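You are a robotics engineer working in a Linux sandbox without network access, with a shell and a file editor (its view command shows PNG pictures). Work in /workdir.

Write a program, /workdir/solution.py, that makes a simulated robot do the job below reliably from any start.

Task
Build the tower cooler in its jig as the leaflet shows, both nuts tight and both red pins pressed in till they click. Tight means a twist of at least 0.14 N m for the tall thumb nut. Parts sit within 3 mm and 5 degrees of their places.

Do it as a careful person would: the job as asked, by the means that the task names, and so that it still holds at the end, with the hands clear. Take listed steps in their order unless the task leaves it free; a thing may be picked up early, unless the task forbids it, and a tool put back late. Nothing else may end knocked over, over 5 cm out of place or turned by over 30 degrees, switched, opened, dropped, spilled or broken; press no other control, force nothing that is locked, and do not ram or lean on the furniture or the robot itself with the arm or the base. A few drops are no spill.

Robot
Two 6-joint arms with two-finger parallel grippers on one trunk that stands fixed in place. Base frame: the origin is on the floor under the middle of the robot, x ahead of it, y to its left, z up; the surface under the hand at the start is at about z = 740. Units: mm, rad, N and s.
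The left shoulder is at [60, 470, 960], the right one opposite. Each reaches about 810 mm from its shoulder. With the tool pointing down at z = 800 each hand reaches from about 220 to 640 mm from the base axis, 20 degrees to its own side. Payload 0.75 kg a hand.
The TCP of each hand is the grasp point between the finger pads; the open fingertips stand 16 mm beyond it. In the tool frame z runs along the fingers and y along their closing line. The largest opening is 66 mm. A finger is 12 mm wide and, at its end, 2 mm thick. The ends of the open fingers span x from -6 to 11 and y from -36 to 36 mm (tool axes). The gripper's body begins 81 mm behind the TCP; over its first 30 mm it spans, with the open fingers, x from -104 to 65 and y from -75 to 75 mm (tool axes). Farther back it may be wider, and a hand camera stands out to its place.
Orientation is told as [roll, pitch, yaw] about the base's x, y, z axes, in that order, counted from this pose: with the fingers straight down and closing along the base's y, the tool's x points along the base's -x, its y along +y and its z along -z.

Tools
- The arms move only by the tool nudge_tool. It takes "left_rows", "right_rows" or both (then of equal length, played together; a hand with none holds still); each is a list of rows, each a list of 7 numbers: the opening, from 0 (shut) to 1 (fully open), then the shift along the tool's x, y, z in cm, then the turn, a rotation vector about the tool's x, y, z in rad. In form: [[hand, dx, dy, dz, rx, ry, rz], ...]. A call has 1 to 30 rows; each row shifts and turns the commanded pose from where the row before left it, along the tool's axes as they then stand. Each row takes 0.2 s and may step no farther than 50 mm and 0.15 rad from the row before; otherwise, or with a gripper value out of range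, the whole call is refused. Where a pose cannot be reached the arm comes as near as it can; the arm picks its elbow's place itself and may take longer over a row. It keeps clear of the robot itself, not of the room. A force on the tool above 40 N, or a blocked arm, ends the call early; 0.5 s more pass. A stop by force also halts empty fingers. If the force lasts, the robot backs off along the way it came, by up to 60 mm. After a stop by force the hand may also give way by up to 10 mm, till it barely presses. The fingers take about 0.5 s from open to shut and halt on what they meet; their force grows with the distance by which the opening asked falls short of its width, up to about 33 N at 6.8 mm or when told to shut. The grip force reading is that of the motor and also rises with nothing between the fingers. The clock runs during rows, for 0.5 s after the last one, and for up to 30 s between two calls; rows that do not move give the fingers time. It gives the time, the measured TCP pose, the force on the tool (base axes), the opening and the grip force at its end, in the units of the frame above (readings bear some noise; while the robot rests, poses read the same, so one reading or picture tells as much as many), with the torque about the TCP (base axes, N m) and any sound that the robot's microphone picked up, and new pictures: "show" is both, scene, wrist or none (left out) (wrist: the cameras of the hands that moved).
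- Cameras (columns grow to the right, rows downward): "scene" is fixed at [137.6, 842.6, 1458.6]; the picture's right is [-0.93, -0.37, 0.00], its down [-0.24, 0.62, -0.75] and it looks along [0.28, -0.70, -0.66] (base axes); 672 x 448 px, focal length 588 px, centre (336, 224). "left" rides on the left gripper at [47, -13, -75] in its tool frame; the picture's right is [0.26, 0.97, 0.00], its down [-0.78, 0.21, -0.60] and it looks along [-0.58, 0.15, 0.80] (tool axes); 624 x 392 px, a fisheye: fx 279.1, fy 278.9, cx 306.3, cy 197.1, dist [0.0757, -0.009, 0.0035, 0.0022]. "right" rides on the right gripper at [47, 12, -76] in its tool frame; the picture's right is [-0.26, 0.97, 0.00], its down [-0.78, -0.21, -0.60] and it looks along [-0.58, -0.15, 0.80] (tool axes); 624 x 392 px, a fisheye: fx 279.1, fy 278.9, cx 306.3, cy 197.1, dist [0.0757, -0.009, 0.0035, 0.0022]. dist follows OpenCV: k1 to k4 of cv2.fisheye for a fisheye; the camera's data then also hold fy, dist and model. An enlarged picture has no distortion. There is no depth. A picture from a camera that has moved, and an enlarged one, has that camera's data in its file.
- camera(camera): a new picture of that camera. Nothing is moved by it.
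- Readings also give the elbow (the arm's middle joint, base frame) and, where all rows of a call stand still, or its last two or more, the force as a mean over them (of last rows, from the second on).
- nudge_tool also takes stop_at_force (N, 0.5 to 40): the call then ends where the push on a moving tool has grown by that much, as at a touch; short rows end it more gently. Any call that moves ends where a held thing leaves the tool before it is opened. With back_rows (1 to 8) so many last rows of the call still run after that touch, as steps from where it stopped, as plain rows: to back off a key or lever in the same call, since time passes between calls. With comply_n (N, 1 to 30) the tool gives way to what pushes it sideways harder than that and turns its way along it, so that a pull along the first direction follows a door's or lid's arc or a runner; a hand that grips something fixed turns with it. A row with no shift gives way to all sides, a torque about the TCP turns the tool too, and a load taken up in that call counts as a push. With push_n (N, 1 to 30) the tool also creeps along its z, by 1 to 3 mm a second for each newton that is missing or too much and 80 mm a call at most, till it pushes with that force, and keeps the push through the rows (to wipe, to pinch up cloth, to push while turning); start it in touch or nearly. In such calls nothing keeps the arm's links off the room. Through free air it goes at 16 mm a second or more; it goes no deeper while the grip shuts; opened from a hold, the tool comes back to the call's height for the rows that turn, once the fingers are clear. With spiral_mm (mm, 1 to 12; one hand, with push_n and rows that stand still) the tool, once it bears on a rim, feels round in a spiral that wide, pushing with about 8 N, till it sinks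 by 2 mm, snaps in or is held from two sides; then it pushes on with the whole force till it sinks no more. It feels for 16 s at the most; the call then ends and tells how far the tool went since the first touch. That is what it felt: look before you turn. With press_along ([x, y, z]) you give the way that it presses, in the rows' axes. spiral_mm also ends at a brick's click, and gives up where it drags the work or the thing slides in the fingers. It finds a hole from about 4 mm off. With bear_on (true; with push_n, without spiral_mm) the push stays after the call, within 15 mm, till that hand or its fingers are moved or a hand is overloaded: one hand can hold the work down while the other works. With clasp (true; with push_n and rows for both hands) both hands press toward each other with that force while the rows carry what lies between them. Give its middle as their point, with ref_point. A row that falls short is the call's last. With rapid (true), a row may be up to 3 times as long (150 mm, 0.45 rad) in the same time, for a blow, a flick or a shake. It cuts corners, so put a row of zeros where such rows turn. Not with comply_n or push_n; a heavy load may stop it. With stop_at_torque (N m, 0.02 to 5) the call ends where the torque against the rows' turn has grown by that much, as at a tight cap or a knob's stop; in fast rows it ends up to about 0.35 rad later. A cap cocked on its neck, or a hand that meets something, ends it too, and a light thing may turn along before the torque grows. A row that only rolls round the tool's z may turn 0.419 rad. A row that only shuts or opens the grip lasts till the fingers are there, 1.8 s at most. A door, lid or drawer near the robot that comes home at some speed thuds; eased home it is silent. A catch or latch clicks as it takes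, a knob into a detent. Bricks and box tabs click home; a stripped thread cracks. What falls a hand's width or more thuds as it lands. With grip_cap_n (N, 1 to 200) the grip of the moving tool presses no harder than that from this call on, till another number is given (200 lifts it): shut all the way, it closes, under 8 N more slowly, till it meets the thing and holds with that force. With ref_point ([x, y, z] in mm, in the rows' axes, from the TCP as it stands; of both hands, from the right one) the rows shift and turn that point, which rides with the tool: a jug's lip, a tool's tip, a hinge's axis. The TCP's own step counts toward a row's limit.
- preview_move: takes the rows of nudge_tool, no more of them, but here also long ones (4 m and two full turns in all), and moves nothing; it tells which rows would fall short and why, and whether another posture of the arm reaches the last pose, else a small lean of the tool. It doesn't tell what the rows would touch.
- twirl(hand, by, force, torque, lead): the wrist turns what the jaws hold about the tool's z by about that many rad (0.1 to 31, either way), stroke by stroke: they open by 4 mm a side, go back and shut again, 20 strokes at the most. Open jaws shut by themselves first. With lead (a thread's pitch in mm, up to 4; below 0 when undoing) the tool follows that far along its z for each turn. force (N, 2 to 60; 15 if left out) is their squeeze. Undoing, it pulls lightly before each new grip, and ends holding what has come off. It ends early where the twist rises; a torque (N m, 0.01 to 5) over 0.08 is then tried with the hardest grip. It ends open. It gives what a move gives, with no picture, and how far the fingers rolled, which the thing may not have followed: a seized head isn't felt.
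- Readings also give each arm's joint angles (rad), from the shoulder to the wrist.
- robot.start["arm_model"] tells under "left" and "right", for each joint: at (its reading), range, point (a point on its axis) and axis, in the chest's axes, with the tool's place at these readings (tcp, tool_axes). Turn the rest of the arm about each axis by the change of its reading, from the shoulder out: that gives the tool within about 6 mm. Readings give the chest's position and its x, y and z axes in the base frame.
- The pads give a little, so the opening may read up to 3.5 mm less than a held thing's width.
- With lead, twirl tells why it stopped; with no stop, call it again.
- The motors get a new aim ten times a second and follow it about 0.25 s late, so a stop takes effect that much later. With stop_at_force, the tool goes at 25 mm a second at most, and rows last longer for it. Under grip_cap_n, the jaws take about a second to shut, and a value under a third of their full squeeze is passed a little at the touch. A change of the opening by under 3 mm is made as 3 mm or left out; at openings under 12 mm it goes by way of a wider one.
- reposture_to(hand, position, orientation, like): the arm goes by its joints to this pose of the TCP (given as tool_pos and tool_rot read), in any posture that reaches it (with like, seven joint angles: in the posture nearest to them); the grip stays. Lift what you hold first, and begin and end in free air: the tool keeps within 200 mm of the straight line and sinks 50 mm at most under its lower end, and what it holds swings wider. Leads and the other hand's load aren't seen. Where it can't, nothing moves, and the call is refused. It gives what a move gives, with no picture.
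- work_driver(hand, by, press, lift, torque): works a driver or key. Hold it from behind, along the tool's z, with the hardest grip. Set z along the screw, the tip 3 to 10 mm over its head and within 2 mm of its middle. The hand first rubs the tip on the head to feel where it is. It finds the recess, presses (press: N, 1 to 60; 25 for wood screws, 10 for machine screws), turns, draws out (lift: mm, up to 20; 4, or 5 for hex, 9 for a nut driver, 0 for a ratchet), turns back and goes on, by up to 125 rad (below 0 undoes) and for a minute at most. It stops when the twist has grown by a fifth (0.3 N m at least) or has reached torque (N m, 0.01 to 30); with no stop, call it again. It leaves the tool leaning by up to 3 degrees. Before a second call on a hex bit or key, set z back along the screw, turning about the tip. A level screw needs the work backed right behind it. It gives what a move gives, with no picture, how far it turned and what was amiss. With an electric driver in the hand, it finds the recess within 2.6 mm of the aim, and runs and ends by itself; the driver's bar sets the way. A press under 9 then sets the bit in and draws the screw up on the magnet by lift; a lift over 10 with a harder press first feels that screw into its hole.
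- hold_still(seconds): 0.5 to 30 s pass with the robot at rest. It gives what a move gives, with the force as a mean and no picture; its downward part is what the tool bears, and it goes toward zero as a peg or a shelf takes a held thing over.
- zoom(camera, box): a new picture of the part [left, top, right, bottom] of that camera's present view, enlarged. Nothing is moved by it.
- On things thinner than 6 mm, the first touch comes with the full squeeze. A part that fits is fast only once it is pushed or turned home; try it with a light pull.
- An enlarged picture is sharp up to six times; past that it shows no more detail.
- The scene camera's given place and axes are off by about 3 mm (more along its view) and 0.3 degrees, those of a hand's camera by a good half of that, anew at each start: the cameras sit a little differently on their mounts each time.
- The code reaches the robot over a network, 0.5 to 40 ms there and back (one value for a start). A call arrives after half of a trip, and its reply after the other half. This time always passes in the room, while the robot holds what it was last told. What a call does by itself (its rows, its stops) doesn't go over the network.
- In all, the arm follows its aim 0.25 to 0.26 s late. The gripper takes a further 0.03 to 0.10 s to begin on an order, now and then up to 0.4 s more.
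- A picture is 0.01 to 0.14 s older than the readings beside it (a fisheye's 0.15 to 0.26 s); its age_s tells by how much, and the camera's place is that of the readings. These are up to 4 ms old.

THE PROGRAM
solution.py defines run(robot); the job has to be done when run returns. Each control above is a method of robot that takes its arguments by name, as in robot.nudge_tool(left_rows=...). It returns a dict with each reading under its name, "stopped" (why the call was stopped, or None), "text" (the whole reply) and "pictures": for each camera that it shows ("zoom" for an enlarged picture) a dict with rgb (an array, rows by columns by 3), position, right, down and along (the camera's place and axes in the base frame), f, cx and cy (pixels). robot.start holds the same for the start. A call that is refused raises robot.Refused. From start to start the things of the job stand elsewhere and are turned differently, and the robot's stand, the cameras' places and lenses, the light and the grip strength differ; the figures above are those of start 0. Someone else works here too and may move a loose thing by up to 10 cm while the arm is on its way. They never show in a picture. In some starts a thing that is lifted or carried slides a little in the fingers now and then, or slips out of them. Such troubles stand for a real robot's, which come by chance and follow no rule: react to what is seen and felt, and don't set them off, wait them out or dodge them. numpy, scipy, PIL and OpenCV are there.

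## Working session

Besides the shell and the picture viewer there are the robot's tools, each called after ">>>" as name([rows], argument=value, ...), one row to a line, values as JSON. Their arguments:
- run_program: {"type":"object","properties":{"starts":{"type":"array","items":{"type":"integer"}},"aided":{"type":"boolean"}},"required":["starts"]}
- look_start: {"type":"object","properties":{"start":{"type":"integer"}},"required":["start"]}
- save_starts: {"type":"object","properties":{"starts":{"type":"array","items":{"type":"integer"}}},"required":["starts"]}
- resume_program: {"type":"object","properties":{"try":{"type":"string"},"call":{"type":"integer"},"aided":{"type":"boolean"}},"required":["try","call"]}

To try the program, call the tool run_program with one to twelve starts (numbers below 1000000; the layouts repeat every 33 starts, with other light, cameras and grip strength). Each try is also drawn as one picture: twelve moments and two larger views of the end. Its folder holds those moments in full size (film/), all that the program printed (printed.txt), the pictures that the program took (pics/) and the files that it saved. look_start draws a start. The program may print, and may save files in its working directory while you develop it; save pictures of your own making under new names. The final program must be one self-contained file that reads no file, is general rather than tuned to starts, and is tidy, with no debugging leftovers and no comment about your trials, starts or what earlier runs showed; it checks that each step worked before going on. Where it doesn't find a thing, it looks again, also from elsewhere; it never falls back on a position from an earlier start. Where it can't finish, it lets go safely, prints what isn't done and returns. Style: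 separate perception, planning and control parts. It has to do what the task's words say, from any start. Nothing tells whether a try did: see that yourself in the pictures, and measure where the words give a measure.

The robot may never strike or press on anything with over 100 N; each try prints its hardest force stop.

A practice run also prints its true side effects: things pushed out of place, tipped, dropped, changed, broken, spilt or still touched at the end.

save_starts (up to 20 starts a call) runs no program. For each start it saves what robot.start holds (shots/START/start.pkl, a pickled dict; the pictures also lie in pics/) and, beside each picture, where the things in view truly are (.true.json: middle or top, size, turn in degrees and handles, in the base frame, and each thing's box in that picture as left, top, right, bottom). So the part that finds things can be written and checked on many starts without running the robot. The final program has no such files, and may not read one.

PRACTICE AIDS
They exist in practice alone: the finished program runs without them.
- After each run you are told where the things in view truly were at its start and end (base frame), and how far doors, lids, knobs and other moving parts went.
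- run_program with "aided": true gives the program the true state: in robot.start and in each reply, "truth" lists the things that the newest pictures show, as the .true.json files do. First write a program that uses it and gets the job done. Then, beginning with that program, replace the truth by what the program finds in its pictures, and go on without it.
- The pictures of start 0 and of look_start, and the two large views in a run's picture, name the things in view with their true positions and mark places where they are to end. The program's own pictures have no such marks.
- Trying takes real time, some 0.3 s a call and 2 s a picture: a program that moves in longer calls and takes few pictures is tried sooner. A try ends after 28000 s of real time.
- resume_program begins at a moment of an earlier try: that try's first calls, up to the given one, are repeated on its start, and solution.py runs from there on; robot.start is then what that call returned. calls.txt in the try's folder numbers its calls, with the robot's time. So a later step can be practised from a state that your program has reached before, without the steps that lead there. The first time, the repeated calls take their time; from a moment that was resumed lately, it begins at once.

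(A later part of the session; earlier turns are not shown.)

```bash
cd /workdir; cat src/g_arm.py src/h_scout.py
```

```text
# =====================================================================================
# Control: moving one arm and taking its pictures
# =====================================================================================

class Arm:
    """Drives one hand by rows.

    A soft joint trails its command by an amount that hangs on the way it last moved, its
    `heading`. That amount is added to every command; `trim` learns what the model lacks."""

    STIFFNESS = np.array([100.0, 550, 450, 25, 70, 25])
    LEARNING = np.array([0.55, 0.35, 0.45, 0.5, 0.45, 0.5])

    def __init__(self, robot, world, hand):
        self.robot, self.world, self.hand, self.chain, self.name = robot, world, hand, hand.chain, hand.name
        self.opening, self.reply = FULL_OPENING, robot.start
        self.goal = self.turning_point = self.command = hand.reading
        self.heading, self.trim = np.ones(6), np.zeros((2, 6))
        self.parked, self.gripped, self.clicks = False, None, 0

    def take(self, reply):
        self.reply = reply
        self.clicks += any(sound in str(reply.get("heard")) for sound in ("snap", "click"))
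        for hand in self.world.hands:
            hand.read(reply)
        self.world.moved(self.hand, self.hand.reading)
        return reply

    def holds(self):
        """Whether the shut fingers still stand as far apart as when they gripped."""
        return self.opening == 0 and self.gripped is not None and self.hand.width > max(self.gripped - 2.5, 1.5)

    def band(self, reading):
        """How far the command has to lead each joint to move it back, and to move it ahead."""
        _, T, axes, points = self.chain.links(reading)
        weight = 1.6 + (points[2] - points[1] + T[:3, 3] - points[3]) @ np.cross(axes[1], UP) / 208
        return rad([[-0.12, -weight, -0.6, -0.1, -0.2, -0.15], [0.12, -0.12 * weight, -0.1, 0.1, 0.12, 0.15]]) + self.trim

    def trailing(self, reading):
        back, ahead = self.band(reading)
        return np.where(self.heading > 0, ahead, back)

    def command_for(self, reading):
        """The command that brings the joints on from the last goal to these readings."""
        travel = (reading - self.turning_point) * self.heading
        self.heading = np.where(travel < -rad(0.06), -self.heading, self.heading)
        self.turning_point = np.where((travel > 0) | (travel < -rad(0.06)), reading, self.turning_point)
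        self.trim *= np.exp(-np.abs(reading - self.goal) * (3, 0.7, 1.5, 3, 3, 3))
        self.goal = reading
        return reading + self.trailing(reading)

    def reposture(self, reading):
        """Go by the joints to these readings; that also makes the commanded pose known again."""
        command = self.command_for(reading)
        T = self.chain.pose(command)
        turn = Rotation.from_matrix(T[:3, :3] @ POINTING_DOWN).as_euler("xyz")
        self.take(self.robot.reposture_to(hand=self.name, position=T[:3, 3].tolist(), orientation=turn.tolist(),
                                          like=np.insert(command, 2, 0).tolist()))
        self.command = command

    def rows_to(self, commands):
        """Rows through the commands, split where a step would be too long."""
        rows, aim = [], self.chain.pose(self.command)
        for self.command in commands:
            start, end = aim, self.chain.pose(self.command)
            change = gap(start, end)
            longest = 0.148 if np.abs(change[:5]).max() > 1e-9 else 0.4
            parts = int(max(norm(change[:3]) / 49, norm(change[3:]) / longest)) + 1
            for part in range(1, parts + 1):
                row, aim = gap(aim, start @ step(change * part / parts)), start @ step(change * part / parts)
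                rows.append([self.opening / FULL_OPENING, *(row[:3] / 10).tolist(), *row[3:].tolist()])
        return rows

    def play(self, rows, **options):
        """Play the rows. A stop that the options do not ask for, a pose out of reach or a lost load is a mishap."""
        load = self.hand.load if self.holds() else None
        for first in range(0, len(rows), 30):
            reply = self.take(self.robot.nudge_tool(**{self.name + "_rows": rows[first:first + 30]}, **options))
            debug_arm(self)
            stop = reply["stopped"] or ("out of reach" if "out of reach" in reply["text"] else "")
            if stop or "push_n" in options:
                self.trim[:] = 0
                self.reposture(self.hand.reading)
            if load and (not self.holds() or "left the tool" in stop):
                self.gripped = None
                raise Mishap(f"the {load.kind} slipped out of the {self.name} hand")
            if stop and not ("stop_at_torque" in options and ("torque" in stop or "left the tool" in stop)):
                raise Mishap(f"the {self.name} arm was stopped: {stop}")
        return reply

    def send(self, commands):
        return self.play(self.rows_to(commands))

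    def follow(self, path, speed=200.0, rest=0):
        """Move along true joint angles at this speed (mm/s), more slowly near both ends."""
        self.parked = False
        path = np.array([self.goal] + [q - self.hand.error() for q in path])
        tools = [self.chain.pose(q) for q in path]
        steps = [gap(A, B) for A, B in zip(tools, tools[1:])]
        run = np.r_[0, np.cumsum([max(norm(s[:3]), 300 * norm(s[3:])) + 1e-6 for s in steps])]
        pace = np.minimum(0.2 * speed, 14 + 0.6 * np.minimum(run, run[-1] - run))
        time = np.r_[0, np.cumsum(np.diff(run) * 2 / (pace[1:] + pace[:-1]))]
        marks = np.linspace(0, time[-1], int(time[-1] + 0.8) + 1 + (time[-1] < 0.2))[1:]
        commands = [self.command_for(np.array([np.interp(mark, time, joint) for joint in path.T])) for mark in marks]
        return self.send(commands + commands[-1:] * rest)

    def planned(self):
        """The true joint angles that the arm was last sent to."""
        return self.goal + self.hand.error()

    def line(self, T, speed=100.0, rest=0):
        return self.follow(straight(self.chain, self.chain.pose(self.planned()), T), speed, rest)

    def travel(self, room, q, rest=1):
        opening = self.hand.width if self.hand.load else max(self.opening, self.hand.width)
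        return self.follow(route(room, self.hand, self.planned(), q, opening), 200.0, rest)

    def force(self):
        return np.array(self.reply[self.name + "_force"])

    def ease(self, T, learn=True):
        """One short step to T, making up for part of what the last one fell short by; gives the upward force."""
        if learn:
            self.trim[(self.heading > 0).astype(int), np.arange(6)] += self.LEARNING * (self.goal - self.hand.reading)
        self.send([self.command_for(self.chain.joints(T) - self.hand.error())])
        debug("  eased", self.hand.where()[:3, 3] - T[:3, 3], self.force()[2])
        return self.force()[2]

    def press(self, poses, forces):
        """Go through poses that the tool is about at, and push with these forces (base axes)."""
        commands = []
        for T, force in zip(poses, forces):
            self.goal = self.turning_point = self.chain.joints(T) - self.hand.error()
            torques = self.chain.slopes(self.goal)[:3].T @ (force @ T[:3, :3]) / 1000
            commands.append(self.goal + self.trailing(self.goal) + torques / self.STIFFNESS)
        return self.send(commands)

    def set_opening(self, opening, rows=1):
        self.opening, self.gripped = float(np.clip(opening, 0, FULL_OPENING)), None
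        self.send([self.command] * rows)
        self.gripped = self.hand.width

    def poise(self, T):
        """Tell each joint the middle of its friction at T, where rolling and gripping do not make it creep."""
        self.goal = self.turning_point = self.chain.joints(T) - self.hand.error()
        self.trim[:] = 0
        self.poised, self.drift = self.goal + self.band(self.goal).mean(0), np.zeros(6)

    def centre(self, T):
        """While poised, let the joints with little friction make up for part of the miss; gives that miss."""
        now, light = self.hand.where(), [0, 2, 3, 4]
        miss = carry(inv(now), carry(T, (0, 0, FINGER_TIP))) - (0, 0, FINGER_TIP)
        slopes = (adjoint(shift(z=-FINGER_TIP)) @ self.chain.slopes(self.hand.joints()))[:3, light]
        self.drift[light] = np.clip(self.drift[light] + 0.4 * np.linalg.pinv(slopes) @ miss, -rad(2), rad(2))
        debug("  centre", miss, np.degrees(self.drift), np.degrees(self.hand.reading - self.command))
        return norm(miss)

    def roll(self, opening, angle, **options):
        """While poised, set the opening and then roll to this angle; gives the reply."""
        aim = self.poised + self.drift + (0, 0, 0, 0, 0, self.chain.side * angle)
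        start = np.r_[aim[:5], self.command[5]]
        rows = self.rows_to([start]) if (start != self.command).any() else []
        if opening != self.opening:
            self.opening = opening
            rows += self.rows_to([start])
        self.goal = self.turning_point = np.r_[self.goal[:5], aim[5]]
        parts = int(abs(aim[5] - start[5]) / 0.22) + 1 if options else 1
        return self.play(rows + self.rows_to(np.linspace(start, aim, parts + 1)[1:]), **options)

    def twist(self):
        """The torque against a clockwise roll."""
        return -float(np.array(self.reply[self.name + "_torque"]) @ read_pose(self.reply, self.name)[:3, 2])

    def wipe(self, pull, push):
        """Keep pushing down with this force while the tool is shifted."""
        start, count = self.hand.where(), int(norm(pull) / 7) + 1
        commands = [self.command_for(self.chain.joints(shift(*(pull * k / count)) @ start) - self.hand.error()) for k in range(count + 1)]
        down = -UP @ self.chain.pose(self.command)[:3, :3]
        self.play(self.rows_to(commands[:1] * 4 + commands), push_n=push, press_along=down.tolist())

    def look(self, point, radius):
        """An enlarged picture of what lies within the radius of the point."""
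        hand, lens = self.hand, self.hand.lens
        seen = carry(inv(hand.where() @ hand.mount.T), point)
        depth = max(seen[2], 0.4 * norm(seen))
        half = float(np.clip(radius * norm(seen) / depth ** 2, 0.17, 0.9))
        rays = np.clip(seen[:2] / depth, half - 2, 2 - half) + half * np.array([[-1, 0], [1, 0], [0, -0.3], [0, 0.3]])
        K = np.array([[lens["f"], 0, lens["cx"]], [0, lens["fy"], lens["cy"]], [0, 0, 1.0]])
        uv = cv2.fisheye.distortPoints(rays[None], K, np.array(lens["dist"], float))[0]
        height, width = lens["rgb"].shape[:2]
        top = float(np.clip(uv[2, 1], 0, height - 12))
        box = [max(uv[0, 0], 0.0), top, min(uv[1, 0], width), np.clip(uv[3, 1], top + 12, height)]
        picture = self.robot.zoom(camera=self.name, box=[float(v) for v in box])["pictures"]["zoom"]
        view = View(picture, None)
        view.hand, view.reading = hand, self.chain.joints(camera_pose(picture) @ inv(hand.given_mount))
        view.screens = [(shape, inv(hand.mount.T) @ T, 2.0) for shape, T in fingers_at(hand.width)]
        hand.reading = view.reading
        self.world.aim_view(view)
        return view


# =====================================================================================
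# Control: looking round the table
# =====================================================================================

class Stuck(Exception):
    """The job cannot be finished."""


class Scout:
    """Moves the cameras about, to calibrate them on the jig and to find what is missing."""

    def __init__(self, world, arms):
        self.world, self.arms, self.table, self.charted = world, arms, TableMap(), False
        self.riddles, self.first_looks = [], {hand: [] for hand in world.hands}

    def room(self, apart=()):
        """Until the table is charted, all that may stand on it is kept clear of."""
        return Room(self.world, apart, TABLE if self.charted else TABLE + 125)

    def park(self, arm):
        side = arm.chain.side
        if not arm.parked:
            arm.opening = FULL_OPENING if arm.hand.width > 40 else arm.opening
            arm.travel(self.room(), arm.chain.joints(pose(rot_z(-side) @ POINTING_DOWN, (260, -470 * side, 1030))), 0)
            arm.parked = True

    def arm_of(self, hand):
        return self.arms[self.world.hands.index(hand)]

    def call(self, hand):
        """The hand's arm, with the other one out of its way."""
        for arm in self.arms:
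            if arm.hand is not hand:
                self.park(arm)
        return self.arm_of(hand)

    def visit(self, hand, point, distance, radius, unlike=(), dislike=steepness):
        """A view of the point from about that far, or None if the hand cannot get one."""
        q = viewpoint(self.room(), hand, point, distance, unlike, dislike)
        if q is None:
            return None
        arm = self.call(hand)
        arm.opening = FULL_OPENING
        arm.travel(self.room(), q)
        return arm.look(point, radius)

    def find_jig(self, hand):
        """Get the jig into a view of this hand, whose errors are not known yet."""
        world, side, earlier = self.world, -hand.chain.side, self.first_looks[hand]
        for x, y in ((450, 0), (420, 60 * side), (480, 200 * side), (400, -120 * side), (500, 0)):
            point = world.all(JIG)[0].middle() if world.all(JIG) else np.array([x, y, TABLE])
            view = self.visit(hand, point, 340 if world.all(JIG) else 430, 170 if world.all(JIG) else 270, earlier)
            if view:
                earlier.append(hand.where())
                finder = Finder(world, view)
                if world.all(JIG) and finder.rejoin(world.all(JIG)[0]):
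                    return earlier[-1:]
                if not world.all(JIG):
                    add_missing(world, [finder], [JIG])
                    if world.all(JIG):
                        return earlier[-1:]
        raise Mishap("the jig was not found")

    def calibrate(self, hand):
        """Look at the jig from several sides, which shows the errors of the joints and of the camera's mount."""
        earlier, good = self.find_jig(hand), 0
        jig = self.world.all(JIG)[0]
        for _ in range(7):
            view = self.visit(hand, jig.middle(), 280, 120, earlier)
            if view and good < 3:
                earlier.append(hand.where())
                good += self.world.observe(view, jig, 0.55).score >= 0.55 or Finder(self.world, view).rejoin(jig)
                debug_view(self.world, view, "calibrate")
            if good == 3:
                return
        self.world.distrust(hand)
        if len(self.world.things) == 1 and hand is self.world.hands[0]:
            self.world.forget(jig)
        raise Mishap(f"the {hand.name} camera could not be calibrated")

    def stations(self, hand):
        """Points on the table from which a hand's half of it is seen."""
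        middle, side = self.world.all(JIG)[0].T[:3, 3], -hand.chain.side
        return [middle + (x, side * y, 0) for x, y in ((-110, 130), (130, 130), (130, 400), (-110, 400))]

    def survey(self):
        world, finders = self.world, []
        for arm in self.arms:
            arm.reposture(arm.hand.reading)
        for hand in world.hands:
            self.calibrate(hand)
            views = [self.visit(hand, point, 390, 240) for point in self.stations(hand)]
            finders += [Finder(world, view) for view in views if view]
        self.chart(finders)
        for finder in finders: debug_view(world, finder.view, "survey")
        for kind in (LEAFLET, RACK, BLOCK, *PARTS):
            if not self.seek(kind, kind.count, thorough=kind not in (LEAFLET, BLOCK)) and kind is RACK:
                raise Stuck("the pipe rack was not found")
        self.charted = True

    def chart(self, finders):
        """Enter in the world what these views show. Once work has begun, that holds only for parts
        that cannot lean on others; the rest is left to a closer look."""
        world = self.world
        for finder in finders:
            world.aim_view(finder.view)
            self.table.add(finder)
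        foot = None if world.all(LEAFLET) else self.table.leaflet()
        if foot is not None:
            world.put(Thing(LEAFLET, foot), foot, on_table(foot, 4, 1))
        add_missing(world, finders, [RACK])
        add_pipes_in_rack(world, finders)
        add_missing(world, finders, [BLOCK, *(kind for kind in PARTS if (kind.round if self.charted else kind is not PIPE))], self.charted)
        sort_plates(world, finders)
        kinds = world.missing(PARTS if self.charted else FIXTURES + PARTS)
        self.riddles = [(point, area) for finder in finders for kind in kinds for point, area in finder.riddles(kind) if self.table.carries(point)]

    def check(self, view):
        """Measure anew the loose things that the view shows, and drop those that are gone."""
        world, finder = self.world, Finder(self.world, view)
        for thing in [thing for thing in world.things if thing.parent is None and thing.kind is not LEAFLET]:
            if finder.bareness(thing.shape, thing.T, thing) is not None:
                loose = thing.kind not in (JIG, RACK)
                world.loosen(thing, loose * on_table(thing.T, 2, 2, 0))
                fit = world.observe(view, thing, 0.45)
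                if loose and fit.score < 0.45 and (finder.bareness(thing.shape, thing.T, thing) or 0) > 0.45:
                    debug("gone", thing.kind, thing.T[:3, 3])
                    world.forget(thing)
        return finder

    def nearest_hand(self, point):
        return min(self.world.hands, key=lambda hand: norm(hand.chain.shoulder - point))

    def examine(self, spot):
        """Look at a spot closely from two sides, and enter the missing parts that lie there, whichever way."""
        world, hand, earlier, finders = self.world, self.nearest_hand(spot), [], []
        size, height = max(kind.shape.radius for kind in world.missing()), Room(world).top(spot, 50) - TABLE
        spot = np.r_[spot[:2], TABLE + 8 + height / 2]
        for _ in range(2):
            view = self.visit(hand, spot, 175 + 1.4 * size + height / 2, 40 + 1.5 * size + height / 4, earlier, slant)
            if view:
                earlier.append(hand.where())
                finders.append(self.check(view))
        for _ in range(3):
            if not finders or not world.missing():
                break
            clues = [Clues(world, finder.view) for finder in finders]
            kinds = {kind.shape.radius: kind for kind in world.missing()}.values()
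            found = [(*find_fallen(world, clues, kind, spot, 25 + 0.6 * kind.shape.radius), kind) for kind in kinds]
            debug("examined", spot, [(kind, round(merit, 2), carry(W, kind.shape.middle), W[2, :3]) for merit, W, _, kind in found])
            merit, W, doubt, kind = max(found, key=lambda entry: entry[0])
            if merit < 0.5:
                break
            self.enter(world.put(Thing(kind, W), W, doubt), finders)
        for finder in finders: debug_view(world, finder.view, "examine")

    def enter(self, thing, finders):
        """Measure a part that has just been found, and drop the loose parts next to it that it has knocked aside."""
        world = self.world
        for finder in finders:
            world.observe(finder.view, thing, 0.3)
        for other in neighbours(world, thing, 15):
            fits = [world.match(finder.view, other) for finder in finders]
            if max((fit.score for fit in fits if fit.samples > 60), default=1) < 0.42:
                debug("knocked aside", other.kind, other.middle(), [round(fit.score, 2) for fit in fits])
                world.forget(other)
        sort_plates(world, finders)

    def seek(self, kind, count, near=None, thorough=True):
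        """Look till that many things of the kind are known, near a point first, then everywhere; gives whether they are."""
        world, earlier, examined = self.world, {}, []

        def fresh(spots, apart):
            for spot in spots:
                if len(world.all(kind)) < count and all(norm((spot - other)[:2]) > apart for other in examined):
                    examined.append(spot)
                    yield spot

        everywhere = [(point, 380, 235) for hand in world.hands for point in self.stations(hand)]
        looks = [(near, 300, 185)] * 2 if near is not None else [(point, 300, 150) for point in fresh((p for p, _ in self.riddles), 90)][:6]
        examined.clear()
        for point, distance, radius in looks + (everywhere * 2 if thorough else everywhere[1::4]):
            if len(world.all(kind)) >= count:
                break
            hand, before = self.nearest_hand(point), earlier.setdefault(tuple(point), [])
            view = self.visit(hand, point, distance, radius, before or [hand.where()])
            if view:
                before.append(hand.where())
                self.chart([self.check(view)])
                debug_view(world, view, "scan")
            if view and self.charted:
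                spots = [spot for spot, area in sorted(self.riddles, key=lambda riddle: norm(riddle[0] - point) - 3 * riddle[1] ** 0.5)][:4]
                hides = [thing.middle() for thing in world.all(JIG) + world.all(RACK) if norm(thing.middle() - point) < 200]
                for spot in fresh(spots + ([point] + hides if len(before) == 2 else []), 25):
                    self.examine(spot)
        return len(world.all(kind)) >= count

    def find_again(self, thing):
        """Drop what is known of the thing, and look for it from its last place on."""
        if thing in self.world.things:
            self.world.forget(thing)
        self.seek(thing.kind, len(self.world.all(thing.kind)) + 1, thing.middle() * (1, 1, 0) + TABLE * UP)
```

```bash
cd /workdir; cat src/i_handle.py src/j_fasten.py
```

```text
# =====================================================================================
# Control: taking, moving and seating parts
# =====================================================================================

class Misplaced(Mishap):
    """A thing is not where it was thought to be."""

    def __init__(self, thing):
        super().__init__(f"the {thing.kind} is not where it was")
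        self.thing = thing


class Handler:
    def __init__(self, scout, planner, tower):
        self.scout, self.planner, self.tower, self.world, self.jig = scout, planner, tower, scout.world, tower.jig

    def see_closely(self, arm, thing):
        """Measure a thing anew from where the hand is."""
        world, view = self.world, arm.look(thing.middle(), max(thing.shape.radius + 22, 60 * (thing.parent is self.jig)))
        if thing.parent is self.jig:
            self.tower.see(view, thing)
        elif thing.parent:
            world.observe(view, thing.parent)
        before = thing.where()
        kind, fit = thing.kind, world.match(view, thing) if thing.parent else match_lying(world, view, thing)
        if thing.parent is None and kind.round and Finder(world, view).reconsider(thing, fit):
            raise Mishap(f"the {kind} lies otherwise than it seemed")
        if fit.score >= 0.35:
            world.accept(view, thing, fit)
        debug("pick fit", thing.kind, round(fit.score, 2), fit.samples, show(gap(before, thing.where())))
        debug_view(world, view, "pick")
        if fit.score < 0.35 and thing not in self.tower.parts.values():
            raise Misplaced(thing)
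        if kind in PLATES:
            sort_plates(world, [Finder(world, view)])
            if thing.kind is not kind:
                raise Mishap(f"what looked like the {kind} is the {thing.kind}")

    def rise_clear(self, arm, least=20):
        """Go straight up till the hand and its load are free of all things."""
        room, chain, T = Room(self.world, floor=TABLE - 20), arm.chain, arm.chain.pose(arm.planned())
        rise = next((height for height in range(least, 130, 5) if room.clearance(
            chain, chain.joints(shift(z=height) @ T), arm.hand.width, 8, arm.hand.load) > 7), least + 40)
        arm.line(shift(z=rise) @ T, 60)

    def pick(self, arm, thing, grip):
        world, hand, chain = self.world, arm.hand, arm.chain
        room, T = Room(world, [thing]), thing.where() @ grip.T
        before = chain.joints(T @ shift(z=-Planner.BACK_OFF))
        gap_mm = next((g for g in (8, 6.5) if room.clearance(chain, chain.joints(T), grip.width + 2 * g) > 3), Planner.PICK_GAP)
        opening = min(grip.width + 2 * gap_mm, FULL_OPENING)
        wide_view = grip.width < 20 and thing.parent is None and room.clearance(chain, before, FULL_OPENING) > 7
        arm.opening = FULL_OPENING if wide_view else opening
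        arm.travel(Room(world), before)
        self.see_closely(arm, thing)
        T, arm.opening = thing.where() @ grip.T, opening
        hand.shunned.append(T)
        arm.line(T @ shift(z=-28))
        free = min(arm.ease(T @ shift(z=-20)), 4)
        for back in (12, 5, 0, 0, 0, 0):
            if arm.ease(T @ shift(z=-back)) > free + 4.5 or not back and norm((hand.where() - T)[:2, 3]) < 1.5:
                break
        if gap(T, hand.where())[2] < -7:
            arm.line(T @ shift(z=-Planner.BACK_OFF))
            raise Mishap(f"the hand met something on its way to the {thing.kind}") if thing.parent else Misplaced(thing)
        hand.shunned.pop()
        slid = gap(T, hand.where()) * (1, 0, 1, 0, 1, 0)
        arm.set_opening(0)
        debug("gripped", hand.width, arm.reply[arm.name + "_grasp_force"], show(gap(T, hand.where())))
        if not -min(5, grip.width / 3) < hand.width - grip.width < 3:
            arm.set_opening(max(opening, hand.width + 8))
            arm.line(T @ shift(z=-Planner.BACK_OFF))
            raise Misplaced(thing)
        thing.T = inv(grip.T @ step(slid))
        world.put(thing, thing.T, play_in_grip(thing, (1.5, 0.8, 1.5), (1.5, 3, 2)), hand)
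        self.rise_clear(arm)

    def hold_for(self, holds):
        """The best of the part's poses for the grip that it is held in, or None."""
        index = holds.cheapest()
        return index and holds.parts[index[0], index[2]]

    def release(self, arm):
        arm.set_opening(arm.hand.width + 2 * Planner.RELEASE_GAP + 2)

    def lay_down(self, arm, thing, poses):
        """Put the held part on the table or into the rack, at the best of these poses."""
        world, hand = self.world, arm.hand
        see_load(world, arm.look(thing.middle(), thing.shape.radius + 20), thing)
        W = self.hold_for(self.planner.laying(Room(world), hand, thing.kind, poses, [Grip(inv(thing.T), hand.width, 0)]))
        if W is None:
            raise Mishap(f"the {thing.kind} cannot be put down as it is held")
        rack, racked = world.all(RACK)[0], thing.kind is PIPE and W[2, 2] > 0.7
        arm.travel(Room(world), arm.chain.joints(shift(z=45 if racked else 25) @ W @ inv(thing.T)), 1)
        slot = inv(rack.T) @ W
        if racked:
            world.observe(arm.look(rack.middle(), 90), rack)
            W = rack.T @ slot
        T = W @ inv(thing.T)
        free = [arm.ease(shift(z=height) @ T) for height in ((40, 35, 28, 21, 14) if racked else (15,))][0]
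        for height in (7, 1, -3, -6):
            if arm.ease(shift(z=height) @ T, height > 0) > free + 2:
                break
        W = shift(*(thing.where() - W)[:2, 3]) @ W
        self.release(arm)
        world.put(thing, *((slot, 4 * PIPE_IN_SLOT, rack) if racked else (W, on_table(W, 2, 3))))
        arm.line(shift(z=30) @ hand.where(), 80, rest=1)

    def touch(self, hand, thing, T):
        """Bring the nearly shut fingertips down on the thing; T is the tool's pose as the thing is thought to lie."""
        arm, on_thing = self.scout.call(hand), inv(thing.where()) @ T
        arm.opening = 30.0
        arm.travel(Room(self.world), arm.chain.joints(shift(z=30) @ T))
        self.see_closely(arm, thing)
        T, arm.opening = pose(T[:3, :3], (thing.where() @ on_thing)[:3, 3]), POKING_OPENING
        free = np.median([arm.ease(shift(z=height) @ T, height < 14) for height in (20, 14, 9, 5)])
        for height in (2, -1, -4, -7):
            if arm.ease(shift(z=height) @ T, height > 0) > free + 2.5:
                break
        return arm, T

    def drag(self, thing, hand, T, pull):
        """Draw a thing that no grip reaches nearer, with the fingertips on its top."""
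        debug("DRAG", thing.kind, thing.middle(), hand.name, pull, np.degrees(lean_of(T)))
        arm, _ = self.touch(hand, thing, T)
        start = hand.where()
        arm.wipe(pull, 4)
        debug("wiped", (hand.where() - start)[:3, 3], arm.force())
        self.world.put(thing, shift(*(hand.where() - start)[:2, 3]) @ thing.T, on_table(thing.T, 5, 10))
        arm.line(shift(z=35) @ hand.where(), 60)
        self.scout.find_again(thing)

    def poke(self, seat, pushes):
        """Push the seat's part down with the fingertips, harder each time, till it clicks."""
        thing, room = self.tower.parts[seat], Room(self.world, [self.tower.parts[seat]])
        pokes = [(*best_poke(room, hand, thing.top_spots()[:1], (30 * UP, -4 * UP), 36), hand) for hand in self.world.hands]
        _, T, hand = min(pokes, key=lambda poke: poke[0] + 0.3 * self.scout.arm_of(poke[2]).parked)
        if T is None:
            raise Mishap(f"the {thing.kind} cannot be pushed down")
        debug("poke", hand.name, np.degrees(lean_of(T)))
        arm, T = self.touch(hand, thing, T)
        for push in pushes:
            if not arm.clicks:
                T[2, 3] = hand.where()[2, 3]
                arm.press([T] * 3, [-push * UP] * 3)
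                debug("pushed", push, hand.where()[:3, 3] - thing.top_spots()[0], arm.force(), arm.clicks)
        arm.line(shift(z=35) @ T, 60)
        arm.set_opening(30)

    def line_up(self, arm, thing, seat):
        """Bring the held part over its seat and measure both; gives the twin of the seat's pose that it faces."""
        world, hand, chain = self.world, arm.hand, arm.chain
        W = self.hold_for(self.planner.seating(Room(world), hand, seat, self.jig.T @ seat.T, [Grip(inv(thing.T), hand.width, 0)]))
        if W is None:
            hand.shunned += [self.jig.T @ seat.T @ twin @ inv(thing.T) for twin in thing.kind.twins if not thing.kind.round]
            raise Mishap(f"the {thing.kind} cannot be seated as it is held")
        target = inv(self.jig.T) @ W
        T = self.jig.T @ shift(seat.aside, 0, seat.entry + 28) @ target @ inv(thing.T)
        if thing.kind in PLATES:
            beside = shift(*(-40 * unit(T[:3, 0] * (1, 1, 0)))) @ T
            T = beside if np.isfinite(chain.strain(beside)) else T
        arm.travel(Room(world), chain.joints(T))
        self.measure(arm, thing, seat)
        return target

    def measure(self, arm, thing, seat):
        """Measure the held part and the tower in one picture; gives how far the seat's mouth is off its place."""
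        seat_middle = carry(self.jig.T @ seat.T, (0, 0, seat.entry / 2))
        view = arm.look((thing.middle() + seat_middle) / 2, max(thing.shape.radius + 15, 60))
        see_load(self.world, view, thing)
        self.tower.see(view)
        bias = self.tower.bias(view, seat)
        debug_view(self.world, view, "over")
        return bias

    def insert(self, arm, thing, seat, target, wider):
        """Lower the held part into its seat till it meets something or may be let go; gives whether it is in."""
        def tool(height, x=0.0, y=0.0, yaw=0.0):
            return self.jig.T @ shift(x, y, height) @ target @ pose(rot_z(yaw)) @ inv(thing.T)

        def offset():
            found = (inv(self.jig.T) @ thing.where() - target)[:3, 3]
            debug("  at", found, np.degrees(gap(self.jig.T @ target, thing.where())[3:]), arm.force(), arm.hand.width)
            return found

        def rub(height, size, push):
            turn = np.linspace(0, 4 * np.pi, 13)
            ways = np.c_[np.cos(turn), np.sin(turn), rad(0.5) * np.sin(1.5 * turn)] * size * np.abs(np.sin(turn / 4))[:, None] ** 0.5
            arm.press([tool(height, *way) for way in ways], [np.r_[0.2 * way[:2], -push] for way in ways])
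            debug("rubbed", size)

        chain, room = arm.chain, Room(self.world)
        lowest = next((h for h in np.arange(0, seat.short, 2.0)
                       if room.clearance(chain, chain.joints(tool(h)), arm.hand.width + 8, 3) > 1.5), seat.short)
        arm.line(tool(seat.entry + 23), 80)
        free = [arm.ease(tool(seat.entry + 17)), arm.ease(tool(seat.entry + 12))]
        target = shift(*self.measure(arm, thing, seat)) @ target
        free.append(arm.ease(tool(seat.entry + 8)))
        for aim in seat.entry + np.array([5, 4, 3.2, 2.4, 1.6]):
            free.append(arm.ease(tool(aim)))
            now = offset()
            if norm(now[:2]) < 0.9 or now[2] < seat.entry + 1.2:
                break
        now, free, rubs, push = now[2], np.median(free), 0, 0.0
        while aim > -9 and now > lowest + (2.2 if push > 2.5 else 1 if lowest else -5):
            aim -= min(4.5 if now > seat.entry - 6 or now < 16 else 8, max(now - lowest, 3))
            push = arm.ease(tool(aim), push < 1.5) - free
            now = before = offset()[2]
            if push > 3 and now > lowest + 2.2 or now - aim > 12:
                if rubs < 2:
                    rubs += 1
                    rub(now, 1 + rubs + wider, 2 + rubs)
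                    now, push = offset()[2], arm.force()[2] - free
                    aim = now - max(push, 1.5)
                if now > before - 1 and rubs == 2:
                    break
        if not -3.5 < now - lowest < min(3.5, 0.55 * seat.entry):
            return False
        if thing.kind.round:
            self.measure(arm, thing, seat)
        return norm(offset()[:2]) < 4.5

    def seat_part(self, arm, thing, seat):
        target = self.line_up(arm, thing, seat)
        for wider in (0, 0.5, 1):
            if self.insert(arm, thing, seat, target, wider):
                self.release(arm)
                self.tower.enter(seat, thing, target)
                arm.line(shift(z=35) @ arm.hand.where(), 80, rest=1)
                return
            arm.line(self.jig.T @ shift(z=seat.entry + 30) @ target @ inv(thing.T), 60)
        arm.hand.shunned.append(self.jig.T @ target @ inv(thing.T))
        raise Mishap(f"the {thing.kind} would not go into its seat")

    def views_of(self, thing, aslant):
        """Yield views of a thing in the jig: from where the hand is, unless it is to be seen aslant, then from elsewhere."""
        def dislike(way):
            return slant(way, aslant or rad(30)) + 12 * self.world.hidden(thing, middle + 200 * way)

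        arm, other = sorted(self.scout.arms, key=lambda arm: arm.parked)
        middle, radius, earlier = thing.middle(), max(thing.shape.radius + 20, 70), [arm.hand.where()]
        seen = carry(inv(arm.hand.where() @ arm.hand.mount.T), middle)
        if not aslant and norm(seen) < min(260, 1.6 * seen[2]):
            yield arm.look(middle, radius)
        for hand in (arm.hand, arm.hand, other.hand, other.hand):
            view = self.scout.visit(hand, middle, 200, radius + 20, earlier, dislike)
            earlier.append(hand.where())
            if view:
                yield view

    def inspect(self, seat, height=0.0, aslant=0.0):
        """Whether the seat's part is this high over its home; to count as elsewhere, it has to show there twice."""
        tower, thing, sightings = self.tower, self.tower.parts[seat], []
        for view in self.views_of(thing, aslant):
            if tower.locate(view, seat, height):
                if tower.sits(seat, height) or any(norm(gap(T, thing.T)[:3]) < 3 for T in sightings):
                    return tower.sits(seat, height)
                sightings.append(thing.T)
        if not sightings:
            raise Misplaced(tower.parts.pop(seat))
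        thing.T = sightings[-1]
        return False


# =====================================================================================
# Control: turning the nuts and pressing the pins
# =====================================================================================

class Thread:
    """How far a nut still has to go, and the twists (N m) that it has shown.

    The pads of a leaning hand rub on a free nut too, so only what goes beyond that counts."""

    PITCH, BEARING, FREE_RUNNING = 1.0, 0.15, 0.07

    def __init__(self, to_go):
        self.to_go, self.running, self.bearing = to_go, [], []

    def rubbing(self, lean):
        return min(np.median(self.running[-40:]), 0.04 + 0.45 * np.sin(lean)) if len(self.running) > 2 else 0.35 * np.sin(lean)

    def is_tight(self):
        """Whether two sweeps have shown the 0.14 N m asked for; at first a good deal more is tried for."""
        return len(self.bearing) > 1 and sorted(self.bearing)[-2] >= np.interp(len(self.bearing), (2, 14, 50), (0.22, 0.17, 0.145))


def wring(arm, thread, T, span):
    """Turn a nut from T till it is tight or the fingers come off it: by long strokes till it bears,
    then by sweeps of a few degrees, in which the pads do not creep and the twist can be read."""
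    def squeeze_and_roll(opening, start, end, **options):
        if arm.hand.width < NUT_HEAD - 9:
            return 0.0
        stopped = arm.roll(opening, end, **options)["stopped"]
        debug("wrung", round(thread.to_go, 2), round(np.degrees(end - start)), round(arm.twist(), 3), arm.hand.width, arm.reply[arm.name + "_grasp_force"], arm.force(), bool(stopped))
        if stopped or arm.hand.width < NUT_HEAD - 9:
            return 0.11
        thread.to_go -= thread.PITCH * 0.95 * np.cos(lean) * (end - start) / (2 * np.pi)
        return (arm.twist() - thread.rubbing(lean)) * (1 + 0.6 * np.sin(lean))

    wide, lean, doubt, first = NUT_HEAD + 6, lean_of(T), len(thread.bearing[:2]), thread.to_go
    arm.poise(T)
    for dry in range(8):
        arm.roll(wide, (-1) ** dry * min(span / 2, rad(20)))
        if arm.centre(T) < 1.5 and dry > 1:
            break
    while not thread.is_tight() and arm.hand.width > NUT_HEAD - 9 and thread.to_go > min(first, 0) - 3 and len(thread.bearing) < 90:
        sweeps = len(thread.bearing)
        short = doubt and (span > rad(35) or sweeps % 3 == 2)
        start = rad((-12, 0, -6)[sweeps % 3]) if short else -span / 2
        arm.roll(wide, start)
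        arm.centre(T @ shift(z=1.5 * (sweeps > 12)))
        if short:
            twist = max(squeeze_and_roll(0.0, start + angle, start + angle + rad(4)) for angle in rad([0, 4, 8]))
        else:
            opening = NUT_HEAD - 4.5 if thread.to_go > first - 1 > 3 else 0.0
            twist = squeeze_and_roll(opening, start, span / 2, stop_at_torque=thread.BEARING * (1 + bool(doubt)) + thread.rubbing(lean))
        if doubt:
            doubt = 2 if twist > thread.FREE_RUNNING else doubt - 1
            thread.bearing = thread.bearing + [twist] if doubt or thread.to_go < 0.5 else []
        elif twist > 0.1 or arm.hand.width < NUT_HEAD - 3 or thread.to_go < -1.2:
            doubt = 1
        else:
            thread.running.append(arm.twist())
    arm.roll(wide, 0.0)
    debug("twists", round(thread.to_go, 2), round(thread.rubbing(lean), 2), np.round(thread.bearing, 2))


def turn_nut(handler, seat, thread):
    """Set the fingers round the nut, turn it till it feels tight, and take them off again."""
    world, jig, nut = handler.world, handler.jig, handler.tower.parts[seat]
    hand, tools = best_stroke(world, nut, (jig.T @ seat.home)[:3, 3])
    if hand is None:
        raise Stuck("there is no room to turn a nut")
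    span = rad(5) * (len(tools) - 1)
    middle, arm = inv(jig.T) @ tools[0] @ pose(rot_z(span / 2)), handler.scout.call(hand)
    debug("screw", hand.name, np.degrees(span), np.degrees(lean_of(middle)))
    arm.opening = NUT_HEAD + 6
    arm.travel(Room(world), arm.chain.joints(jig.T @ middle @ shift(z=-38)))
    for _ in range(6):
        handler.see_closely(arm, nut)
        T = jig.T @ shift(*np.clip((nut.T - nut.home)[:2, 3], -1, 1)) @ middle
        for back in (26, 18, 11, 6, 2, 0):
            arm.ease(T @ shift(z=-back), back < 18)
        wring(arm, thread, T, min(span, rad(120)))
        arm.line(T @ shift(z=-38), 60, rest=1)
        if thread.is_tight():
            return
    raise Mishap("the nut has not become tight")


def screw_down(handler, seat):
    """Tighten the nut that stands on its stud, and see from the side that it has come down."""
    nut = handler.tower.parts[seat]
    nut.thread = nut.thread or Thread(seat.travel)
    for allowed in (1.3, 2.5, 4.0):
        turn_nut(handler, seat, nut.thread)
        handler.inspect(seat, aslant=rad(48))
        debug("nut height", handler.tower.height(seat))
        if handler.tower.height(seat) < allowed:
            return
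        nut.thread.to_go, nut.thread.bearing = handler.tower.height(seat), []
    raise Mishap("the nut has not come down")


def press_home(handler, seat):
    """Press the pin that stands in its hole till it clicks, and see that it is down."""
    if not any(arm.clicks for arm in handler.scout.arms):
        handler.poke(seat, (8, 14, 20, 25, 29, 33))
    if not any(arm.clicks for arm in handler.scout.arms):
        raise Mishap("the pin has not clicked")
    if not handler.inspect(seat) and handler.tower.height(seat) > 4.5:
        raise Mishap("the pin has not gone down")
```

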